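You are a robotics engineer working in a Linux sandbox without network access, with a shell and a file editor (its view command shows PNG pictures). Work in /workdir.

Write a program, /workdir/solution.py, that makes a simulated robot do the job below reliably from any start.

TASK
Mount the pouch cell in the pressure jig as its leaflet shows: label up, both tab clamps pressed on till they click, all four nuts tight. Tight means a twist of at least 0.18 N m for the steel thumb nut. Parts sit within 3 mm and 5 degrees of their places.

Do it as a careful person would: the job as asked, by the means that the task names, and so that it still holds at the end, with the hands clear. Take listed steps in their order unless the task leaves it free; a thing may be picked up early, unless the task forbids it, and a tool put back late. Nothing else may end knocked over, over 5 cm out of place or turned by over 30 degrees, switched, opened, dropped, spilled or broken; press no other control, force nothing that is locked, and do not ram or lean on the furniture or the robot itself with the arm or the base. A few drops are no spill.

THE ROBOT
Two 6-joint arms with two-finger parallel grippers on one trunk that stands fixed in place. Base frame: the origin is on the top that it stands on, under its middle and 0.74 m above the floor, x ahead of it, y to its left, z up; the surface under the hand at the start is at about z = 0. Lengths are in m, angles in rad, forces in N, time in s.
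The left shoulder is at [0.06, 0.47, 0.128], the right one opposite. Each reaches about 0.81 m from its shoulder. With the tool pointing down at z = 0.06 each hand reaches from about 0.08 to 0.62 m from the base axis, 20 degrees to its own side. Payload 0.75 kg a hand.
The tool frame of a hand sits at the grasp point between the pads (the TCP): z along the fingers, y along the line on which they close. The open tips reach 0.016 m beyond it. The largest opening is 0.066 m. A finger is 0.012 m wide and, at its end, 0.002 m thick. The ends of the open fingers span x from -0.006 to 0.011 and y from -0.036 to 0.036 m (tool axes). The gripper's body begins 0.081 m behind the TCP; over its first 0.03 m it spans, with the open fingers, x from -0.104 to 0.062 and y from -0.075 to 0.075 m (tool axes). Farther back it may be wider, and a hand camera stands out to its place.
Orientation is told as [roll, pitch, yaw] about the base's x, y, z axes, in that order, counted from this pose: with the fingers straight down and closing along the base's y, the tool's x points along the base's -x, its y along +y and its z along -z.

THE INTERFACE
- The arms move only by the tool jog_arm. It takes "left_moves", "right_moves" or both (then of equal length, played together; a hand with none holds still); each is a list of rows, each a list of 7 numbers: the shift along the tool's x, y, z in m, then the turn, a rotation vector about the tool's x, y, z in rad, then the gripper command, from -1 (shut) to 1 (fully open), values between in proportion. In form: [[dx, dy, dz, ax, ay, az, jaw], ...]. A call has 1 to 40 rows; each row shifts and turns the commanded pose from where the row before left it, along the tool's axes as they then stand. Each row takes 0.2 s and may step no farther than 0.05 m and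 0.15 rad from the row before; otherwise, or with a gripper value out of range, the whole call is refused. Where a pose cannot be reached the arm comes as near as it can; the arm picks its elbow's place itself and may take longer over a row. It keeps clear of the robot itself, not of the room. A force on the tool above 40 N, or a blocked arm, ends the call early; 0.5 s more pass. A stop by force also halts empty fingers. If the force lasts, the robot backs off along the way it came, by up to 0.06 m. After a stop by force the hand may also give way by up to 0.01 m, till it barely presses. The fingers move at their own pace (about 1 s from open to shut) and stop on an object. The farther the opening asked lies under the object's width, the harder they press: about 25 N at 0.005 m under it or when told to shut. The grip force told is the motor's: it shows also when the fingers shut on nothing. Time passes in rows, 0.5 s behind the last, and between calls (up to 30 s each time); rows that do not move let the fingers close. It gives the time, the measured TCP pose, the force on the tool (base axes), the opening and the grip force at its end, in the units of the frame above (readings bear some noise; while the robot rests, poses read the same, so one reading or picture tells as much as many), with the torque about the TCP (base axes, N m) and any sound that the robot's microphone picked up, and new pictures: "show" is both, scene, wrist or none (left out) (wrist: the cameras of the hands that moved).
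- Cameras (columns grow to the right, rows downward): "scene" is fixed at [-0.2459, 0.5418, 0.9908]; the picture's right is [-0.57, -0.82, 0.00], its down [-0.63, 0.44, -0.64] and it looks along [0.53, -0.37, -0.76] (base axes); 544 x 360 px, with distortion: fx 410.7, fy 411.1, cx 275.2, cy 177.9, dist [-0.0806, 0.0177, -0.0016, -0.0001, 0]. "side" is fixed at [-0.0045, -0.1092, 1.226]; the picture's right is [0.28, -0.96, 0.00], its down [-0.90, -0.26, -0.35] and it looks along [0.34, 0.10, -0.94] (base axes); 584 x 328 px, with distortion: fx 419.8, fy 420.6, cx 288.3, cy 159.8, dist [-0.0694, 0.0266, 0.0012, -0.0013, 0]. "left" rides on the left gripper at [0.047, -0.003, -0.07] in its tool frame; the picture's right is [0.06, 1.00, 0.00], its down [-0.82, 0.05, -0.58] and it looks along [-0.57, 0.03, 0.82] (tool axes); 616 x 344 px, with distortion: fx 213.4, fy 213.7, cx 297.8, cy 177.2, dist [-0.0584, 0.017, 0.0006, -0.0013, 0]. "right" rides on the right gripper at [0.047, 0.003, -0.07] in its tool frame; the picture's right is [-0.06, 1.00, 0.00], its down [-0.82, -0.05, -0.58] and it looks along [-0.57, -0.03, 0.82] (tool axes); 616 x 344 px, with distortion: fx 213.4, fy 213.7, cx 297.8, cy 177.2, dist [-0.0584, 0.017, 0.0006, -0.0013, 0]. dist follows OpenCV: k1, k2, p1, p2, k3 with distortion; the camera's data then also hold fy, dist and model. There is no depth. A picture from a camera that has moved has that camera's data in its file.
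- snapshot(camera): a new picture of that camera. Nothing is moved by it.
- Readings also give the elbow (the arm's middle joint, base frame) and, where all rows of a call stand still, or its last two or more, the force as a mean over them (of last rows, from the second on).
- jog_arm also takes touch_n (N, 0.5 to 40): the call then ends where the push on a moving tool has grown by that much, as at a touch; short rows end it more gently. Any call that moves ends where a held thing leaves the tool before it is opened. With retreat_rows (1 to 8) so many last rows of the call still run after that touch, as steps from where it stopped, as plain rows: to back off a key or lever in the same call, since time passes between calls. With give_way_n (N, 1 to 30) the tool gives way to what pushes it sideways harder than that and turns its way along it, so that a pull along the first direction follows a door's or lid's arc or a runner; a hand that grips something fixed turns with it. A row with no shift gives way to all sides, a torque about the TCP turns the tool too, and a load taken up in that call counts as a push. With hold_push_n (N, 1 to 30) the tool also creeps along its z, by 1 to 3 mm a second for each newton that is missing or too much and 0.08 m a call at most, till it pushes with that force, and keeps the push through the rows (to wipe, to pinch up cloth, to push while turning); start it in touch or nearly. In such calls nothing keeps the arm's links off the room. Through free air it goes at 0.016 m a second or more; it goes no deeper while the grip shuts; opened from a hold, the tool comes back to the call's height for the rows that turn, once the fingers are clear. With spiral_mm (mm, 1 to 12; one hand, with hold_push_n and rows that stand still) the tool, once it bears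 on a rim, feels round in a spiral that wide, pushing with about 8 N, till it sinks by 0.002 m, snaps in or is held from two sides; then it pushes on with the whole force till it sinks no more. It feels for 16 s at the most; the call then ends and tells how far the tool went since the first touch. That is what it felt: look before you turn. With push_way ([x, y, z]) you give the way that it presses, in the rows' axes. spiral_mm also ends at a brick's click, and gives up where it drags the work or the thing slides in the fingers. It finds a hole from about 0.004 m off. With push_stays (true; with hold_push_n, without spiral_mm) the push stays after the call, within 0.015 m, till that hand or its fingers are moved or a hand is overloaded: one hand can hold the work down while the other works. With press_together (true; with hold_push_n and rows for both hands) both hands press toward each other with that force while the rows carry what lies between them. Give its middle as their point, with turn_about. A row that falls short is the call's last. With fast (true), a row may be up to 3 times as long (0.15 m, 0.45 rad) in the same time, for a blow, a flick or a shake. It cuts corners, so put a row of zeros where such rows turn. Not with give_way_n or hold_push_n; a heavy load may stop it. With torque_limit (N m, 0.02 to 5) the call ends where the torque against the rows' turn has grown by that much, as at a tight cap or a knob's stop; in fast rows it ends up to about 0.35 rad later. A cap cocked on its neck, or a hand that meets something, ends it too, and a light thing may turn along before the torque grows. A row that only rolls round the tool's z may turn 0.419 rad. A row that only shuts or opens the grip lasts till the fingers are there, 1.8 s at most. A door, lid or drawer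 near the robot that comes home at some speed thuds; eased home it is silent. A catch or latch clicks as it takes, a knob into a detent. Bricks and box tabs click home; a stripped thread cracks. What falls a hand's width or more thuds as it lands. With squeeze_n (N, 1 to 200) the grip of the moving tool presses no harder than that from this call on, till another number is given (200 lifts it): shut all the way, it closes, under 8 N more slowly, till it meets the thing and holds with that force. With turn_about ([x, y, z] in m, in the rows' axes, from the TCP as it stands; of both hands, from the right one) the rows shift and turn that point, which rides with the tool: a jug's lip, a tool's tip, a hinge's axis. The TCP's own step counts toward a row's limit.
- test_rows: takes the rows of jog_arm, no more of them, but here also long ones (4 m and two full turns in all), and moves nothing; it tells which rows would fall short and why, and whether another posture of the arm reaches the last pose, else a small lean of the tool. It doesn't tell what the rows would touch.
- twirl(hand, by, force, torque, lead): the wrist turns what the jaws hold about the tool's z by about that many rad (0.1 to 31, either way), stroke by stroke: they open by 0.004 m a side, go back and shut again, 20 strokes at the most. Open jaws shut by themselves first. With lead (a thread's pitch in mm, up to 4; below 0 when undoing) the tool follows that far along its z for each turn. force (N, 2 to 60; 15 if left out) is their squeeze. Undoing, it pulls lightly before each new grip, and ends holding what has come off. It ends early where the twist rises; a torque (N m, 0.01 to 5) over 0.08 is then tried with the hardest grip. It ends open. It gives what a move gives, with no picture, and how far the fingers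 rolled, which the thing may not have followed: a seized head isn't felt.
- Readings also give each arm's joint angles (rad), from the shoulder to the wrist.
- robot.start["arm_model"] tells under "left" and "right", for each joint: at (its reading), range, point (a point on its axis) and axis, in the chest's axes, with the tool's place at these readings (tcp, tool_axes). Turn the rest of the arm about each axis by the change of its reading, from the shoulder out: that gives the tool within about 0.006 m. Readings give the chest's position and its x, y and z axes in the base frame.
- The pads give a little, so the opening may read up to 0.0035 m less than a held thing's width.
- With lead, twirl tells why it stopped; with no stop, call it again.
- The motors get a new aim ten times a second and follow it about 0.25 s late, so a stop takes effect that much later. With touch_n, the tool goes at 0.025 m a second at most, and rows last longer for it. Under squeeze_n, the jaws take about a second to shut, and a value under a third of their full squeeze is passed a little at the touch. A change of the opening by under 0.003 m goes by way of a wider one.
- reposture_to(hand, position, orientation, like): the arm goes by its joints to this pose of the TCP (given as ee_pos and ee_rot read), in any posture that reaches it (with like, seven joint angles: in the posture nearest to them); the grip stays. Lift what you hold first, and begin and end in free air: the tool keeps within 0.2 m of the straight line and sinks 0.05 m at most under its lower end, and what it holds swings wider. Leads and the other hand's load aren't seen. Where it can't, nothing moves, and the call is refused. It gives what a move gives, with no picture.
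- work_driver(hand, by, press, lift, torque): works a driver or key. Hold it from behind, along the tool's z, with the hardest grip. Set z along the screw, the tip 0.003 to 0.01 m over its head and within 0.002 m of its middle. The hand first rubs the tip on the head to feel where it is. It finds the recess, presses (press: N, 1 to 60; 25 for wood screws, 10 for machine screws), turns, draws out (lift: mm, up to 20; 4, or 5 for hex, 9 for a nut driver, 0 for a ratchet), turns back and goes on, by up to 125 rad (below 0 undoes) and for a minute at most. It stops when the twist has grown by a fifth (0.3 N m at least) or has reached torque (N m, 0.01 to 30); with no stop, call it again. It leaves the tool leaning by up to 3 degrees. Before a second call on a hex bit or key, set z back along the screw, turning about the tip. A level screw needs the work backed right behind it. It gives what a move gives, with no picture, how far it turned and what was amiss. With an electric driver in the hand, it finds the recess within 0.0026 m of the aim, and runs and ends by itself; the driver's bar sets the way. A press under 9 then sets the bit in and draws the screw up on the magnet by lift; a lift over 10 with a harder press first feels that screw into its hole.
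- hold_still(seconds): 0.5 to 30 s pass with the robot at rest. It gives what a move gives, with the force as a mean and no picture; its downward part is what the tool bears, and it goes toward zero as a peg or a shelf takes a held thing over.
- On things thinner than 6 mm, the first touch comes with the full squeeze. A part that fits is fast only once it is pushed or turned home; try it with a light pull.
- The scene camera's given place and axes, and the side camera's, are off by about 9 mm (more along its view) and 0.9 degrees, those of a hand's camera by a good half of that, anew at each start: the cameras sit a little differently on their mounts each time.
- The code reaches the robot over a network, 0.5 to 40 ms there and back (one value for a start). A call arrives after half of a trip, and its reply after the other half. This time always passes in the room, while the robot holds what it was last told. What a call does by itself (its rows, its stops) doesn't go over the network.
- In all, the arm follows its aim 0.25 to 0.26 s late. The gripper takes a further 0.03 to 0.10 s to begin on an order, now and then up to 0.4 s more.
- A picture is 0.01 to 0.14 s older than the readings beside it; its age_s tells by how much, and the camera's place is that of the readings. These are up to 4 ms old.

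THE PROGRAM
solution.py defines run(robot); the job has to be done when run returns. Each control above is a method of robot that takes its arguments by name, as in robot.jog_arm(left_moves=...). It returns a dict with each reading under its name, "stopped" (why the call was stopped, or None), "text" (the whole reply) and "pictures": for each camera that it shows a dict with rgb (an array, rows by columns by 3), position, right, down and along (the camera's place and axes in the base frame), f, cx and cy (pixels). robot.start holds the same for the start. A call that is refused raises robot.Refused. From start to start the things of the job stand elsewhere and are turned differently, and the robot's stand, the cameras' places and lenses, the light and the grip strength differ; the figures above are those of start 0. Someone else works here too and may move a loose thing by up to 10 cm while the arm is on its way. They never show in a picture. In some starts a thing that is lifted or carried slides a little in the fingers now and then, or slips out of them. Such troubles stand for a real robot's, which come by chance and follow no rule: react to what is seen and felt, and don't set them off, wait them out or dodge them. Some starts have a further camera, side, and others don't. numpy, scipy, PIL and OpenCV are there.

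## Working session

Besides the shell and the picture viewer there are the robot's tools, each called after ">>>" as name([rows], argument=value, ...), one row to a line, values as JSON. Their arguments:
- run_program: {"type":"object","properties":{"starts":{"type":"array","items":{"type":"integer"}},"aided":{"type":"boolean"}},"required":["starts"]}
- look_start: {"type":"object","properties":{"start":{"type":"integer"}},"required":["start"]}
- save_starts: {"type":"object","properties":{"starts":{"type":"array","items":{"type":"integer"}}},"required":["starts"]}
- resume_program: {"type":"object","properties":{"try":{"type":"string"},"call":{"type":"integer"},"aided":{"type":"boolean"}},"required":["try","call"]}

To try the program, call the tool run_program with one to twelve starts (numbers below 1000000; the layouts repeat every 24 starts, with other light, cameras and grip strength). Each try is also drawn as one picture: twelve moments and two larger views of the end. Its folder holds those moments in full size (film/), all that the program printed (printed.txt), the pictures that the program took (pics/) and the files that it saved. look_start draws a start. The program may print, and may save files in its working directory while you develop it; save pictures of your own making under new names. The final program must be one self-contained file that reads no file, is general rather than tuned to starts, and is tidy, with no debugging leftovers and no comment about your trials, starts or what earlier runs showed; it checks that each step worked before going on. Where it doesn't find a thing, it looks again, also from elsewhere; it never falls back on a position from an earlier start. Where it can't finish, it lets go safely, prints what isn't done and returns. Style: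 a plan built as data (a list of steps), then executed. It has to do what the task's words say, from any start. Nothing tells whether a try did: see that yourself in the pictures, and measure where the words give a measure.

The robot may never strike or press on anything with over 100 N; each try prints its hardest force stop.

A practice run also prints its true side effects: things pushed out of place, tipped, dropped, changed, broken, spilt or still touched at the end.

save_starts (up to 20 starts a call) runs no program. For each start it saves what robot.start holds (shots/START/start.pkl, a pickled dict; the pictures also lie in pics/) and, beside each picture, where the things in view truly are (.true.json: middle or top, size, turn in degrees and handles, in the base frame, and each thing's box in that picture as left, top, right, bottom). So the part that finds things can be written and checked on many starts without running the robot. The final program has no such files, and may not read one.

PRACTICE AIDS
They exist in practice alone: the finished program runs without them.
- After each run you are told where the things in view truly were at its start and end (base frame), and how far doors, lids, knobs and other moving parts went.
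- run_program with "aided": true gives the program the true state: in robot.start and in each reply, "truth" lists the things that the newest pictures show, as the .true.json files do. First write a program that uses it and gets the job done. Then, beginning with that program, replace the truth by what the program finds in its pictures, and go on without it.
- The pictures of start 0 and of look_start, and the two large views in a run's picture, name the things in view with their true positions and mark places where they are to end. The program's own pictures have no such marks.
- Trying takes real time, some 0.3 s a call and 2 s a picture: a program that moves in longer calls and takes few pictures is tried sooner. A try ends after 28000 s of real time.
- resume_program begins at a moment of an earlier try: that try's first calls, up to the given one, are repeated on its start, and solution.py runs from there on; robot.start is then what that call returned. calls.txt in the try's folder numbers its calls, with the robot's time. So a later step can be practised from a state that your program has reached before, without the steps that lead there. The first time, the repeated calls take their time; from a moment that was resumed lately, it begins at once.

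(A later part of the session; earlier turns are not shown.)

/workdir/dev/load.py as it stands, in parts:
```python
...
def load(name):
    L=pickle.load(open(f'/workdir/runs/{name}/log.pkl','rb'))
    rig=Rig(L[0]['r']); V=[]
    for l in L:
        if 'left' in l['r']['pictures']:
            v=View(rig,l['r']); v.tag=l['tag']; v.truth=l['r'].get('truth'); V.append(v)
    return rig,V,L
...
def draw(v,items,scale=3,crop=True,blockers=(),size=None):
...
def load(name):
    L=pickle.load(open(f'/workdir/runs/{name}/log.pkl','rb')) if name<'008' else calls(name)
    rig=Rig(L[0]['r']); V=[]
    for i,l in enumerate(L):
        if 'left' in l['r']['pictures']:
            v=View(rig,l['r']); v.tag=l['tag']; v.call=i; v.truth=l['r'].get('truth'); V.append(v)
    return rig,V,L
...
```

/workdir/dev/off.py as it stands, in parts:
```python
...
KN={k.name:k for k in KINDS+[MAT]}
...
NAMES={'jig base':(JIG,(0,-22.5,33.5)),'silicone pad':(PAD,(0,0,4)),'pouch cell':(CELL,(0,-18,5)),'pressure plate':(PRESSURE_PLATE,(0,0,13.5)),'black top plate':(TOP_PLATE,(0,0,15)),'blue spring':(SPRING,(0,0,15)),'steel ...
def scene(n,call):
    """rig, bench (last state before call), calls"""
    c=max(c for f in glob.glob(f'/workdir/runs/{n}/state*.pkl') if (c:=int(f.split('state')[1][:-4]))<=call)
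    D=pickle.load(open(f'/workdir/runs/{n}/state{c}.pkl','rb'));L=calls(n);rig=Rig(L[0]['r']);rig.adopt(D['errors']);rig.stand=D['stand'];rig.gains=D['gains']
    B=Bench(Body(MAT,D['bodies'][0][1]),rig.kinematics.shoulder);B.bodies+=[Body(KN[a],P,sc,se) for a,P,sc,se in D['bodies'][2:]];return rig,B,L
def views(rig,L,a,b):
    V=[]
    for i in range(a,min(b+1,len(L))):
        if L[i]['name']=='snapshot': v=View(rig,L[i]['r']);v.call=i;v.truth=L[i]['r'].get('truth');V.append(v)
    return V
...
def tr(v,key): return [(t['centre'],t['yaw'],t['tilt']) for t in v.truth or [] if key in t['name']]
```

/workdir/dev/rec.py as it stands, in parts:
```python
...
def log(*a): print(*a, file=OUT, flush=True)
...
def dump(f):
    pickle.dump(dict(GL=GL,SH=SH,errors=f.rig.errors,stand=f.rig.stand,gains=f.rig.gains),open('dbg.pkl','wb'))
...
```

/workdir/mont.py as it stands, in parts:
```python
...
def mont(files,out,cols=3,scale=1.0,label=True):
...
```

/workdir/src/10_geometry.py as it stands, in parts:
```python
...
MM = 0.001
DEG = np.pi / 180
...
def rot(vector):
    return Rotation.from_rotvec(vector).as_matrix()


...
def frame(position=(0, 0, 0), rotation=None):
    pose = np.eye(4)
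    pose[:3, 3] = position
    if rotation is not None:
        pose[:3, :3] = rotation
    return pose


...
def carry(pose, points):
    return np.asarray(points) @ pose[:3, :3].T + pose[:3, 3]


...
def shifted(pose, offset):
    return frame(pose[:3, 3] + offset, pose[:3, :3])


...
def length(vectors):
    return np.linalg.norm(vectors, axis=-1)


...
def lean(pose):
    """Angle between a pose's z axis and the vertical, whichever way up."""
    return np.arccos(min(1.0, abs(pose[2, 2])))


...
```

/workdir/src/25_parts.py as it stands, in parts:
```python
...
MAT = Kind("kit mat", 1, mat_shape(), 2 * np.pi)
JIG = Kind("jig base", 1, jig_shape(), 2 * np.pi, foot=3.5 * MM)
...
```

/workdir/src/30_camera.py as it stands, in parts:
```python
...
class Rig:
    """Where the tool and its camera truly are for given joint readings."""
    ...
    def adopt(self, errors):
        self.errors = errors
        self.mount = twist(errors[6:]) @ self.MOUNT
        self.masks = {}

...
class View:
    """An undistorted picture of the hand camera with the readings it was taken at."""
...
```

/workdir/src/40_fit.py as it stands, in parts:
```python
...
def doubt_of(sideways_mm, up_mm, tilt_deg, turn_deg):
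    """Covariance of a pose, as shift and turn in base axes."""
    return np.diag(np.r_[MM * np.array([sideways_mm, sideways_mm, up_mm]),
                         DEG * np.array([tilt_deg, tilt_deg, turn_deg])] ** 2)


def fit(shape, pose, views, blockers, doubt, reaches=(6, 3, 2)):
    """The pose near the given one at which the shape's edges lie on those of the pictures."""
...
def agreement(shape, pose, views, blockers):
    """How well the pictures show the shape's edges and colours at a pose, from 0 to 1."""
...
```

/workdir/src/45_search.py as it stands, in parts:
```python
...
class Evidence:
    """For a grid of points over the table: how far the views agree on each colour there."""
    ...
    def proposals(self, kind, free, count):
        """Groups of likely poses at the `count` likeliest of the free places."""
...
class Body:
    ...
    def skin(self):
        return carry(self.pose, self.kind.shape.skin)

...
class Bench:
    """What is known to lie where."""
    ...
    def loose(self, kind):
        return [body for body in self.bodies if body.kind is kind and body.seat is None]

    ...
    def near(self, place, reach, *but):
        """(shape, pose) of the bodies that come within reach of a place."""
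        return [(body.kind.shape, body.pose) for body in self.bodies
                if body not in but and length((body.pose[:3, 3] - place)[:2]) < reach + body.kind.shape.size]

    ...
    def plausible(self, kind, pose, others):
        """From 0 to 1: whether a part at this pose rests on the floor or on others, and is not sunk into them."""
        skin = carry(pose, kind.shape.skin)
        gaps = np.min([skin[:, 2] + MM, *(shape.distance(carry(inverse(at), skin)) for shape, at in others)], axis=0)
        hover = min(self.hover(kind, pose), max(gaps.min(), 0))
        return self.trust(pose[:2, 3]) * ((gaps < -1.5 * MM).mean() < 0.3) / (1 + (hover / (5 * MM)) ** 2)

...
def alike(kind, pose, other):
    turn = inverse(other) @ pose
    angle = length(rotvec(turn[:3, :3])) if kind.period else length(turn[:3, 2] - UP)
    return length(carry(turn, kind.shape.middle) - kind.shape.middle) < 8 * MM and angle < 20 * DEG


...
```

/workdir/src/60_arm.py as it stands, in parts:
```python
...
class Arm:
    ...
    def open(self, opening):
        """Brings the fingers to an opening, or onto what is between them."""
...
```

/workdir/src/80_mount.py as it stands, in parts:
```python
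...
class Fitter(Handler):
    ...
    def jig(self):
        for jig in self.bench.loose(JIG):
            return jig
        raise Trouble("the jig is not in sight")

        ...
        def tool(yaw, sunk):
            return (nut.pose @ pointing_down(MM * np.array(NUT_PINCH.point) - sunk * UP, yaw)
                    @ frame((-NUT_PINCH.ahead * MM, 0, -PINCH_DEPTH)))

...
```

```bash
cd /workdir/dev; cat > dr.py <<'E'
from off import *
import re
# collects the views after injected drops
CASES=[]
for s,key,a in ((97,'top plate',470),(98,'pressure plate',263),(104,'pressure plate',435),(105,'top plate',448),(96,'silicone pad',84),(96,'silicone pad',115)):
    n='036_start%d'%s;rig,B,L=scene(n,a);V=views(rig,L,a,a+(30 if s==96 else 200));jig=B.loose(JIG)[0]
    V=[v for v in V if length((v.tool[:3,3]-jig.middle)[:2])<.07 and v.tool[2,3]<.19 and lean(v.tool)<.3][:12]
    print(s,[(v.call,round(v.tool[2,3]/MM)) for v in V],tr(V[0],key),tr(V[-1],key))
    CASES.append((s,key,L[0]['r'],rig.errors,rig.stand,rig.gains,[(b.kind.name,b.pose,b.score,b.seat) for b in B.bodies],[(v.call,L[v.call]['r']) for v in V]))
pickle.dump(CASES,open('drops.pkl','wb'))
cv2.imwrite('../v/a.png',np.vstack([np.hstack([cv2.resize(r['pictures']['left']['rgb'][:,100:516,::-1],None,fx=.8,fy=.8,interpolation=cv2.INTER_AREA) for c,r in (C[-1]*2)[:4]]) for C in CASES]))
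E
python dr.py
```

```text
97 [(476, 135), (478, 135), (480, 135), (482, 136), (484, 169), (486, 170), (488, 170), (490, 148), (492, 148), (494, 148), (533, 137), (535, 136)] [([0.238, 0.2, 0.107], -144.0, 40)] [([0.239, 0.2, 0.106], -144.0, 39)]
98 [(269, 137), (271, 136), (273, 136), (275, 136), (277, 131), (279, 133), (281, 133), (283, 129), (285, 135), (287, 130), (326, 137), (328, 136)] [([0.324, 0.198, 0.091], 90.0, 63)] [([0.316, 0.2, 0.089], 90.0, 51)]
104 [(441, 152), (443, 151), (445, 151), (447, 152), (449, 134), (451, 145), (453, 130), (455, 148), (457, 148), (459, 147), (498, 150), (500, 149)] [([0.203, 0.218, 0.089], -3.0, 60)] [([0.229, 0.211, 0.09], 38.0, 62)]
105 [(454, 135), (456, 136), (458, 136), (496, 135), (498, 136), (500, 136), (538, 136), (540, 136), (542, 136), (582, 170), (584, 171), (586, 170)] [([0.308, 0.189, 0.098], -68.0, 51)] [([0.312, 0.194, 0.097], -77.0, 49)]
96 [(90, 136), (92, 136), (94, 136), (96, 136), (98, 127), (100, 125), (102, 125), (104, 150), (106, 150), (108, 150), (110, 89), (113, 52)] [([0.108, 0.233, 0.004], -144.0, 0), ([0.29, 0.25, 0.044], 33.0, 141)] [([0.108, 0.233, 0.004], -144.0, 0), ([0.29, 0.25, 0.044], 33.0, 141)]
96 [(121, 137), (123, 135), (125, 136), (127, 134), (129, 133), (131, 133)] [([0.108, 0.233, 0.004], -144.0, 0), ([0.29, 0.253, 0.046], 33.0, 135)] [([0.108, 0.233, 0.004], -144.0, 0), ([0.29, 0.253, 0.046], 33.0, 135)]
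```

View /workdir/v/a.png

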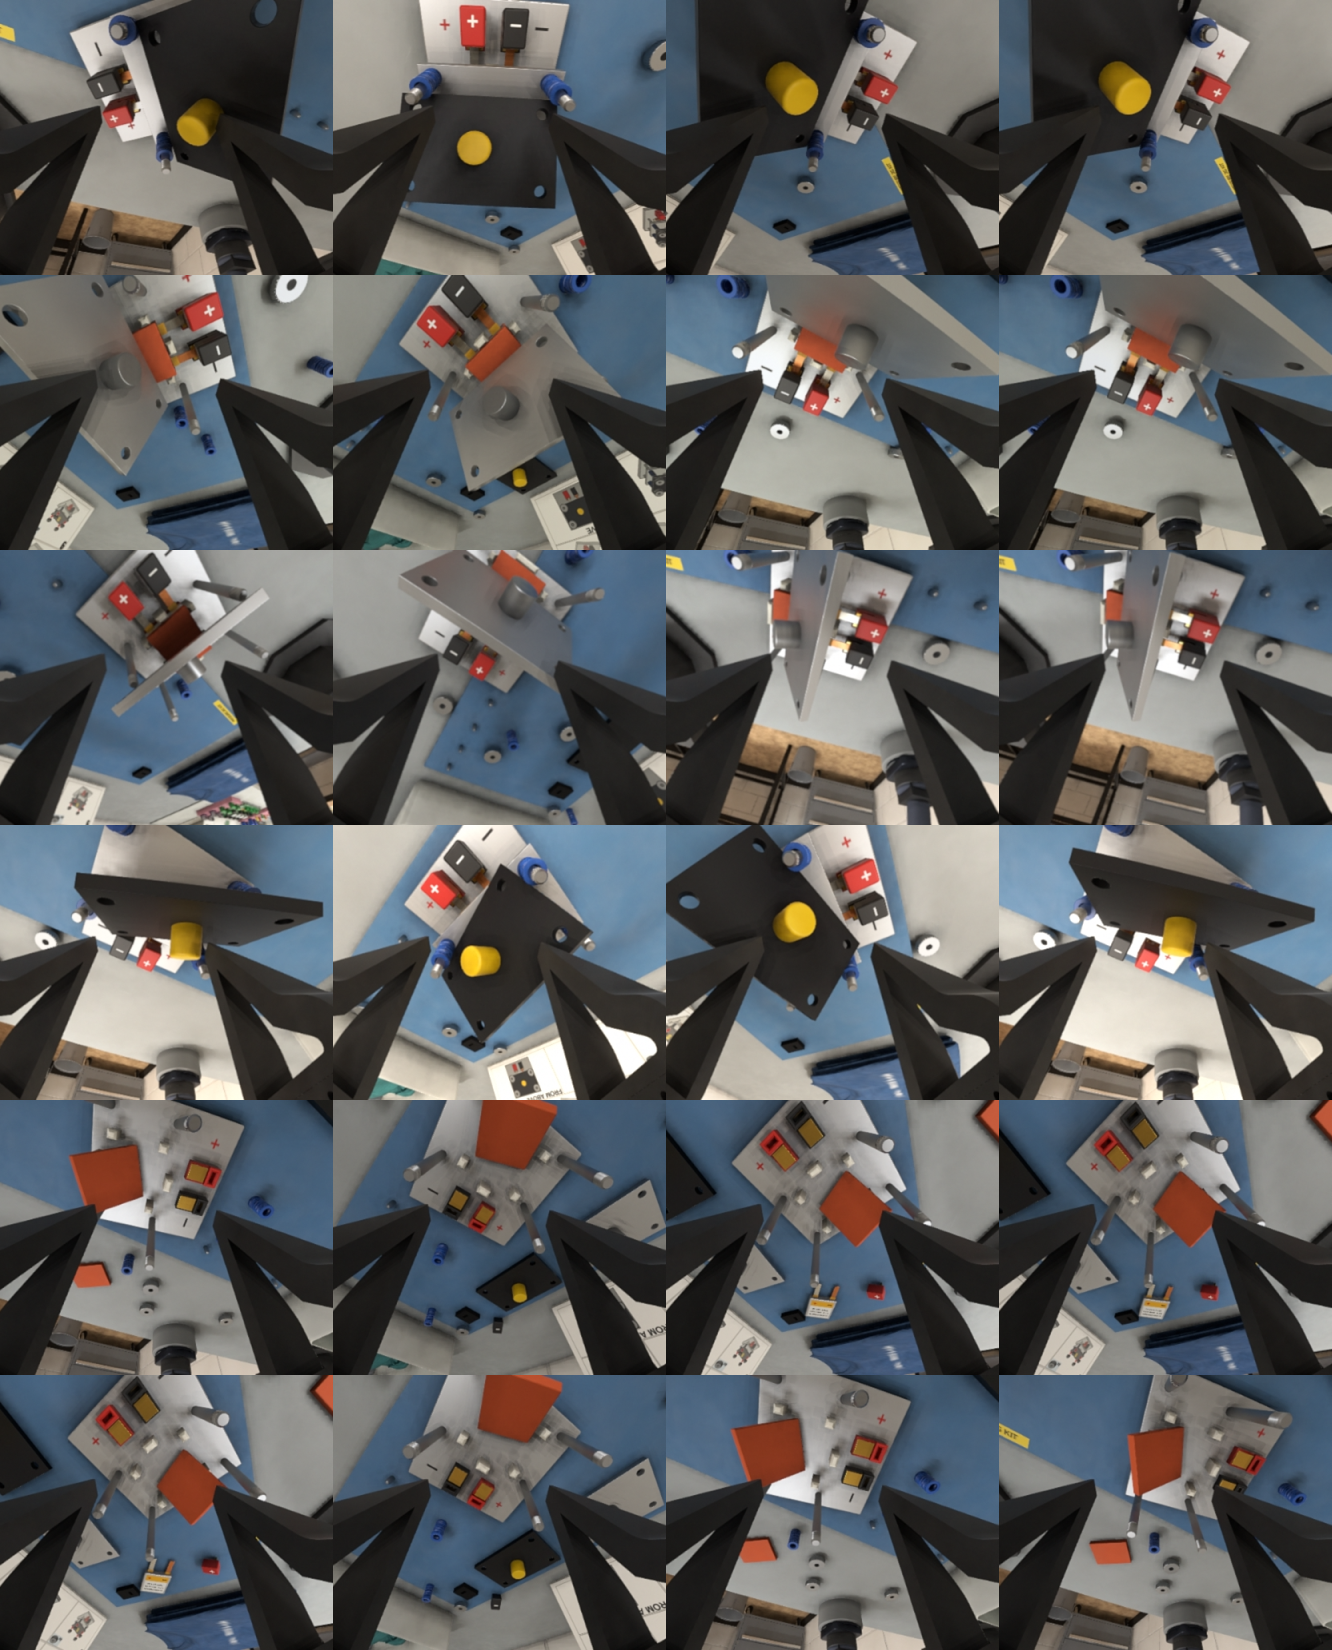

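```bash
cd /workdir/dev; cat > sl.py <<'E'
import glob,re,numpy as np
for f in sorted(glob.glob('/workdir/runs/03[1356]_*/log.txt')):
    step='';o=[];k=0;n=0;inj=0
    for l in open(f):
        if l.startswith('=='): step=re.sub(r'== (lay in|press on|put on|screw on)( the)? |(,.*)? \[.*\n','',l).replace(' ','')[:7];inj=0
        if l.startswith('  closed'): k=0;n+=1
        if l.startswith('INJECT'): inj=1
        if l.startswith(' plan'): det='None' not in l.split()[-1] 
        if l.startswith('  hold'):
            k+=1;v=[np.array(x.split(),float) for x in re.findall(r'\[([^\]]*)\]',l)[:2]]
            if np.linalg.norm(v[0])>2.6: o.append('%s%s#%d z%.1f r%.0f'%(step,'*'*det,k,v[0][2],np.linalg.norm(v[1])))
        if l.startswith('TROUBLE') and 'INJ' not in l and ('left the tool' in l or 'not hold' in l or 'seen in the fingers' in l): o.append('DROP %s#%d %s'%(step,k,','.join(re.findall("'(\w+)'",l)[-6:-2])))
    print(f.split('/')[3],n,*o,sep=' | ')
E
python sl.py | cut -c1-420
```

```text
031_start52 | 23
031_start53 | 3 | lowerpa#1 z-4.6 r2 | DROP lowerpa#2 lay_in,bring,glide | lowerpa*#1 z-7.5 r7
031_start54 | 21 | lowerpa#1 z-2.8 r2
031_start55 | 20 | redclam#2 z-1.1 r2 | topplat#2 z-5.1 r0 | DROP nut4#0 bring,fetch,take,glide
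031_start56 | 20 | lowerpa*#2 z-3.2 r7
031_start57 | 20
031_start59 | 23 | upperpa*#1 z-2.7 r15 | spring1#4 z0.9 r13
031_start61 | 2
031_start63 | 5 | blackcl*#1 z-2.4 r21
031_start69 | 21
031_start70 | 21
031_start71 | 22 | lowerpa#2 z-2.7 r2
033_start72 | 19 | lowerpa*#1 z-2.3 r8 | lowerpa*#2 z-8.8 r27 | DROP nut1#0 bring,fetch,take,glide
033_start73 | 20 | spring2#1 z-4.6 r15 | spring2#2 z-3.7 r12
033_start74 | 18 | upperpa#3 z-3.2 r3
033_start75 | 22
033_start82 | 19
033_start84 | 21 | cell*#1 z-4.2 r26
033_start86 | 22 | blackcl*#1 z-4.7 r13
033_start88 | 22 | blackcl*#3 z-2.5 r12 | DROP nut1#0 bring,fetch,take,glide | DROP nut1#0 bring,fetch,take,glide
033_start89 | 21
033_start90 | 19 | DROP nut3#1 screw_on,bring,travel,swing
033_start91 | 19 | upperpa#2 z-6.4 r3
033_start92 | 31
035_start76 | 21
035_start77 | 22 | upperpa*#1 z-9.6 r10 | DROP nut2#0 bring,fetch,take,glide
035_start78 | 21
035_start79 | 20
035_start80 | 18 | cell#2 z-3.1 r5 | upperpa*#1 z-3.5 r4 | pressur#2 z-6.9 r5
035_start81 | 20
035_start83 | 22 | blackcl*#1 z-0.2 r1
035_start85 | 19
035_start87 | 21
035_start93 | 21 | blackcl*#2 z-2.8 r12
035_start94 | 6
035_start95 | 20
036_start100 | 21 | blackcl*#1 z-0.2 r6 | DROP pressur#0 bring,fetch,take,glide
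036_start101 | 21 | lowerpa*#1 z-2.7 r8
036_start102 | 17 | blackcl#4 z0.9 r27
036_start103 | 18 | spring4*#1 z6.7 r7 | DROP nut1#3 recover,recover,push
036_start104 | 10 | lowerpa*#1 z1.6 r14 | lowerpa#2 z-5.4 r4 | upperpa#2 z-3.6 r3
036_start105 | 15
036_start106 | 17
036_start107 | 22 | lowerpa#2 z-5.0 r3 | DROP lowerpa#2 recover,set_down,travel,swing
036_start96 | 7 | lowerpa*#1 z-2.4 r7 | lowerpa*#2 z-10.5 r32 | DROP lowerpa#1 bring,bring,fetch,take | cell#4 z-3.7 r19
036_start97 | 15
036_start98 | 7
036_start99 | 22 | blackcl*#1 z-1.7 r12 | upperpa#2 z-4.8 r2 | upperpa#2 z-3.1 r2 | DROP upperpa#2 recover,set_down,travel,swing/workdir/dev/sl.py:12: SyntaxWarning: invalid escape sequence '\w'
  if l.startswith('TROUBLE') and 'INJ' not in l and ('left the tool' in l or 'not hold' in l or 'seen in the fingers' in l): o.append('DROP %s#%d %s'%(step,k,','.join(re.findall("'(\w+)'",l)[-6:-2])))
```

```bash
cd /workdir; cat src/40_fit.py | sed -n 1,110p; sed -n 60,134p src/30_camera.py
```

```text
# ---------------------------------------------------------------- fitting shapes to pictures

@dataclass
class Edges:
    """What was met on search lines across a shape's visible edge points."""
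    points: np.ndarray
    pixels: np.ndarray
    across: np.ndarray      # each line's direction in the picture
    slopes: np.ndarray      # pixels along the line per shift and turn of the shape
    offsets: np.ndarray     # where on the line the picture has edges
    support: np.ndarray     # how clear each of them is, with the right colour inside
    pull: np.ndarray        # the same, but less where that colour goes on outside


def in_sight(view, points, blockers):
    """Pixels of points, and which of them none of the (shape, pose) blockers hides."""
    pixels, seen = view.pixels(points)
    ahead = unit(points - view.eye)
    for shape, pose in blockers:
        away = pose[:3, 3] - view.eye
        near = seen & (away @ away - (ahead @ away) ** 2 < shape.size ** 2)
        if near.any():
            back = inverse(pose)
            seen[near] = ~shape.hides(carry(back, points[near]), carry(back, view.eye))
    return pixels, seen


def find_edges(view, shape, pose, blockers, reach):
    """Searches `reach` pixels either way across each visible edge point."""
    eye = carry(inverse(pose), view.eye)
    outline = shape.outline(eye)
    points = carry(pose, outline)
    pixels, seen = in_sight(view, points, [(shape, pose), *blockers])
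    normals = np.cross(unit(outline - eye), shape.tangents)
    seen &= length(normals) > 0.2
    if not seen.any():
        return None
    outward = np.where((normals * (outline - shape.middles)).sum(1, keepdims=True) < 0, -1, 1)
    contour = (np.einsum("nij,nj->ni", shape.flanks, eye - outline).prod(1) < 0)[seen, None]
    points, pixels, normals = points[seen], pixels[seen], (outward * normals)[seen] @ pose[:3, :3].T
    across = normals @ view.camera[:3, :2]
    gain = view.rig.lens[0, 0] / ((points - view.eye) @ view.camera[:3, 2] * length(across))
    slopes = gain[:, None] * np.c_[normals, np.cross(points - pose[:3, 3], normals)]

    across = unit(across)
    steps = np.arange(-2 * reach - 3, 2 * reach + 4) / 2
    lanes = (across[:, ::-1] * [-1, 1])[:, None] * np.array([-1.0, 0, 1])[:, None]
    strips = view.sample((pixels[:, None] + lanes)[:, :, None] + across[:, None, None] * steps[:, None])
    profile = strips.mean(1)
    change = ((profile[:, 3:-1] - profile[:, 1:-3]) ** 2 - (strips[:, 2] - strips[:, 0])[:, 2:-2] ** 2).mean(2)
    strength = np.sqrt(np.maximum(change, 0))
    before, peak, after = strength[:, :-2], strength[:, 1:-1], strength[:, 2:]
    offsets = steps[3:-3] + np.clip(0.25 * (after - before) / np.maximum(2 * peak - before - after, 1e-6), -1, 1)
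    contrast = (peak / (2.5 + 0.04 * profile[:, 3:-3].mean(2))) ** 2 * (peak > before) * (peak >= after)
    painted = likeness(view.rig.hsv(profile), shape.paints[seen, None])
    support = contrast / (1 + contrast) * (0.25 + 0.75 * np.where(
        contour, painted[:, :-6], np.maximum(painted[:, :-6], painted[:, 6:])))
    return Edges(points, pixels, across, slopes, offsets, support, support * (1 - 0.65 * painted[:, 6:]))


def edges_in(views, shape, pose, blockers, reach):
    return [edges for view in views if (edges := find_edges(view, shape, pose, blockers, reach))]


def doubt_of(sideways_mm, up_mm, tilt_deg, turn_deg):
    """Covariance of a pose, as shift and turn in base axes."""
    return np.diag(np.r_[MM * np.array([sideways_mm, sideways_mm, up_mm]),
                         DEG * np.array([tilt_deg, tilt_deg, turn_deg])] ** 2)


def fit(shape, pose, views, blockers, doubt, reaches=(6, 3, 2)):
    """The pose near the given one at which the shape's edges lie on those of the pictures."""
    guess, firmness = pose, np.linalg.inv(doubt)
    for reach in reaches:
        found = edges_in(views, shape, pose, blockers, reach)
        if not found:
            break
        slopes, offsets, pull = (np.vstack([getattr(edges, name) for edges in found])
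                                 for name in ("slopes", "offsets", "pull"))
        strayed = np.r_[(pose - guess)[:3, 3], rotvec(pose[:3, :3] @ guess[:3, :3].T)]
        change = np.zeros(6)
        for width in np.geomspace(reach / 2, max(0.5, reach / 6), 8):
            shares = pull * np.exp(-0.5 * ((offsets - (slopes @ change)[:, None]) / width) ** 2)
            total = shares.sum(1) + 1e-9
            weighted = slopes.T * total / (total + 0.3) / (2 * width) ** 2
            change = np.linalg.solve(weighted @ slopes + firmness,
                                     weighted @ ((shares * offsets).sum(1) / total) - firmness @ strayed)
        pose = frame(pose[:3, 3] + change[:3], rot(change[3:]) @ pose[:3, :3])
    return pose


def edge_agreement(shape, pose, views, blockers):
    """How well the pictures show the shape's edges at a pose, from 0 to 1."""
    found = edges_in(views, shape, pose, blockers, 2)
    met = sum((edges.support * np.exp(-0.5 * (edges.offsets / 0.8) ** 2)).max(1).sum() for edges in found)
    return met / max(30, 5 + sum(len(edges.points) for edges in found))


def agreement(shape, pose, views, blockers):
    """How well the pictures show the shape's edges and colours at a pose, from 0 to 1."""
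    names, numbers = np.unique(shape.colours, return_inverse=True)
    channels = np.array([list(COLOURS).index(name) for name in names])
    counts, right = np.full(len(names), 1e-6), np.zeros(len(names))
    for view in views:
        pixels, seen = in_sight(view, carry(pose, shape.spots), [(shape, pose), *blockers])
        column, row = pixels[seen].round().astype(int).T
        counts += np.bincount(numbers[seen], minlength=len(names))
        right += np.bincount(numbers[seen], view.tints[row, column, channels[numbers[seen]]] / 255, len(names))
        hsv = cv2.cvtColor(np.float32(rgb * self.gains), cv2.COLOR_RGB2HSV)
        hsv[..., 0] -= 360 * (hsv[..., 0] > 300)
        return hsv


class View:
    """An undistorted picture of the hand camera with the readings it was taken at."""

    def __init__(self, rig, reply):
        self.rig = rig
        self.q = rig.kinematics.read(reply)
        self.opening = reply[HAND + "_opening"]
        self.rgb = cv2.remap(reply["pictures"][HAND]["rgb"], *rig.maps, cv2.INTER_CUBIC)
        self.place()

    def tints(self):
        """For each pixel, how like each colour it is, from 0 to 255; a hole is darker than all round it."""
        hsv = self.rig.hsv(self.rgb)
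        tints = {colour: likeness(hsv, ranges) for colour, ranges in COLOURS.items()}
        filled = cv2.morphologyEx(hsv[..., 2], cv2.MORPH_CLOSE, np.ones((15, 15)))
        tints["hole"] = np.maximum(tints["hole"], np.clip(3 * (0.88 - hsv[..., 2] / (filled + 1)), 0, 1))
        return np.uint8(255 * cv2.merge(list(tints.values())))

    def place(self):
        self.tool = self.rig.tool(self.q)
        self.camera = self.tool @ self.rig.mount
        self.eye = self.camera[:3, 3]
        self.projection = self.rig.lens @ inverse(self.camera)[:3]

    def open_pixels(self):
        return self.rig.beside_fingers(round(self.opening / MM))

    def pixels(self, points):
        """Where points show, and whether that is in the picture and clear of the fingers."""
        projection = self.projection
        image = points @ projection[:, :3].T + projection[:, 3]
        pixels = image[:, :2] / np.maximum(image[:, 2:], 1e-3)
        column, row = np.clip(pixels, 0, np.array(self.rig.size) - 1).round().astype(int).T
        return pixels, (image[:, 2] > 0.02) & (self.open_pixels()[row, column] > 0)

    def sample(self, pixels):
        flat = pixels.reshape(len(pixels), -1, 2).astype(np.float32)
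        colours = cv2.remap(self.rgb, flat, None, cv2.INTER_CUBIC, borderMode=cv2.BORDER_REPLICATE)
        return colours.reshape(*pixels.shape[:-1], 3).astype(np.float32)

    def features(self):
        """Rays and descriptors of keypoints, found in the picture as seen from straight above."""
        lens = np.array([[260.0, 0, 400], [0, 260, 400], [0, 0, 1]])
        upright = lens @ about(0, np.pi) @ self.camera[:3, :3] @ np.linalg.inv(self.rig.lens)
        grey = cv2.warpPerspective(cv2.cvtColor(self.rgb, cv2.COLOR_RGB2GRAY), upright, (800, 800),
                                   flags=cv2.INTER_CUBIC, borderMode=cv2.BORDER_REPLICATE)
        mask = cv2.erode(cv2.warpPerspective(self.open_pixels(), upright, (800, 800)), np.ones((9, 9)))
        points, marks = cv2.SIFT_create(1200, contrastThreshold=0.015,
                                        enable_precise_upscale=True).detectAndCompute(grey, mask)
        pixels = cv2.perspectiveTransform(np.array([[p.pt for p in points]]), np.linalg.inv(upright))[0]
        headings = np.array([p.angle for p in points]) * DEG
        return self.rig.rays(pixels), headings, np.sqrt(marks / marks.sum(1, keepdims=True))


def match_features(views):
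    """Pairs of rays that show the same spot: both view numbers and both rays."""
    features = [view.features() for view in views]
    pairs = []
    for i, j in itertools.combinations(range(len(views)), 2):
        if length(views[i].eye - views[j].eye) < 0.02:
            continue
        (rays_a, headings_a, marks_a), (rays_b, headings_b, marks_b) = features[i], features[j]
        unlike = 1 - marks_a @ marks_b.T
        nearest = unlike.argmin(1)
        two = np.partition(unlike, 1, axis=1)
        sure = ((unlike.argmin(0)[nearest] == np.arange(len(nearest))) & (two[:, 0] < 0.55 * two[:, 1])
                & (np.abs(wrap(headings_a - headings_b[nearest])) < 0.5))
        pairs += [(i, j, a, b) for a, b in zip(rays_a[sure], rays_b[nearest[sure]])]
    return [np.array(column) for column in zip(*pairs)]
```

```bash
cd /workdir/dev; sed -n 110,120p ../src/40_fit.py; cat > ru.py <<'E'
from off import *
import multiprocessing as mp
cv2.setNumThreads(1)
def setup(C):
    s,key,r0,e,st,g,bodies,R=C;rig=Rig(r0);rig.adopt(e);rig.stand=st;rig.gains=g
    B=Bench(Body(MAT,bodies[0][1]),rig.kinematics.shoulder);kind=[k for n,(k,o) in NAMES.items() if key in n][0]
    B.bodies+=[Body(KN[a],Q,sc,se) for a,Q,sc,se in bodies[2:] if KN[a] is not kind or se is not None]
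    V=[]
    for c,r in R: v=View(rig,r);v.call=c;v.truth=r['truth'];V.append(v)
    return s,key,kind,rig,B,V
def rummage(self,kind,jig,views,seed=0):
    evidence = Evidence(views, jig.middle[:2] - 0.11, jig.middle[:2] + 0.11, jig.skin[:, 2].max() + 3 * MM)
    free = length(evidence.places - jig.middle[:2]) < 0.1
    others=self.near(jig.middle,0.1);rng=np.random.default_rng(seed)
    def tried(pose,spread):
        middle=carry(pose,kind.shape.middle)
        pose=frame(middle+spread*rng.normal(size=3)*[.012,.012,.025],rot(spread*rng.normal(size=3)*[.7,.7,.5]))@shifted(pose,-middle)
        pose=fit(kind.shape,pose,views,others,doubt_of(15,20,25,25),(24,12,6,3))
        return Body(kind,pose,self.plausible(kind,pose,others)*agreement(kind.shape,pose,views,others))
    starts=[poses[0] for poses in evidence.proposals(kind,free,5)];found=[tried(p,0) for p in starts];o=[]
    for spread in (1,1,.6,.3,.1):
        found=sorted(found+[tried(p,spread) for p in starts for _ in range(16)],key=score_of,reverse=True)
        starts=[]
        for b in found:
            if len(starts)<5 and not any(alike(kind,b.pose,p) for p in starts): starts.append(b.pose)
        o.append('%.2f'%found[0].score)
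    return found[0],o
def one(a):
    i,k=a;s,key,kind,rig,B,V=setup(CASES[i]);V=V[k:k+3];t=time.time();jig=B.loose(JIG)[0]
    b,o=rummage(B,kind,jig,V);off=[o_ for n,(k_,o_) in NAMES.items() if k_ is kind][0]
    print(s,k,'%.0fs'%(time.time()-t),*o,carry(b.pose,np.array(off)*MM)/MM,round(lean(b.pose)/DEG),tr(V[0],key)[-1],flush=True)
    return [draw(v,[(kind.shape,b.pose)],size=200) for v in V]
CASES=pickle.load(open('drops.pkl','rb'))
if __name__=='__main__':
  with mp.Pool(2) as p: I=p.map(one,[(0,0),(0,4),(1,0),(2,0),(3,0),(3,9),(4,0),(5,0)],1)
  mont(sum(I,[]),'../v/a.png',6)
E
OMP_NUM_THREADS=1 python ru.py
```

```text
        right += np.bincount(numbers[seen], view.tints[row, column, channels[numbers[seen]]] / 255, len(names))
    coloured = np.exp(np.average(np.log(0.1 + 0.9 * right / counts), weights=np.sqrt(counts)))
    return coloured * edge_agreement(shape, pose, views, blockers)


def clearly_best(found):
    """The first of some (score, pose) pairs, unless another one is clearly better."""
    best = max(found, key=first)
    return best if best[0] > 1.25 * found[0][0] else found[0]


97 0 32s 0.58 0.58 0.58 0.64 0.64 [249.9 191.6  90.3] 40 ([0.238, 0.2, 0.107], -144.0, 40)
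97 4 37s 0.70 0.70 0.72 0.72 0.72 [250.4 191.9  89.7] 39 ([0.239, 0.2, 0.106], -144.0, 39)
98 0 26s 0.08 0.18 0.19 0.50 0.50 [344.5 196.   83.3] 63 ([0.324, 0.198, 0.091], 90.0, 63)
104 0 26s 0.43 0.43 0.43 0.43 0.43 [201.7 223.9  89.3] 61 ([0.203, 0.218, 0.089], -3.0, 60)
105 0 30s 0.12 0.14 0.19 0.46 0.46 [336.1 207.5  83.2] 50 ([0.308, 0.189, 0.098], -68.0, 51)
105 9 37s 0.21 0.57 0.57 0.57 0.57 [321.9 202.7  97.1] 49 ([0.312, 0.194, 0.097], -77.0, 49)
96 0 16s 0.58 0.58 0.58 0.59 0.59 [292.2 249.9  44.2] 40 ([0.29, 0.25, 0.044], 33.0, 141)
96 0 15s 0.63 0.64 0.64 0.64 0.64 [292.2 253.2  46.1] 45 ([0.29, 0.253, 0.046], 33.0, 135)
```

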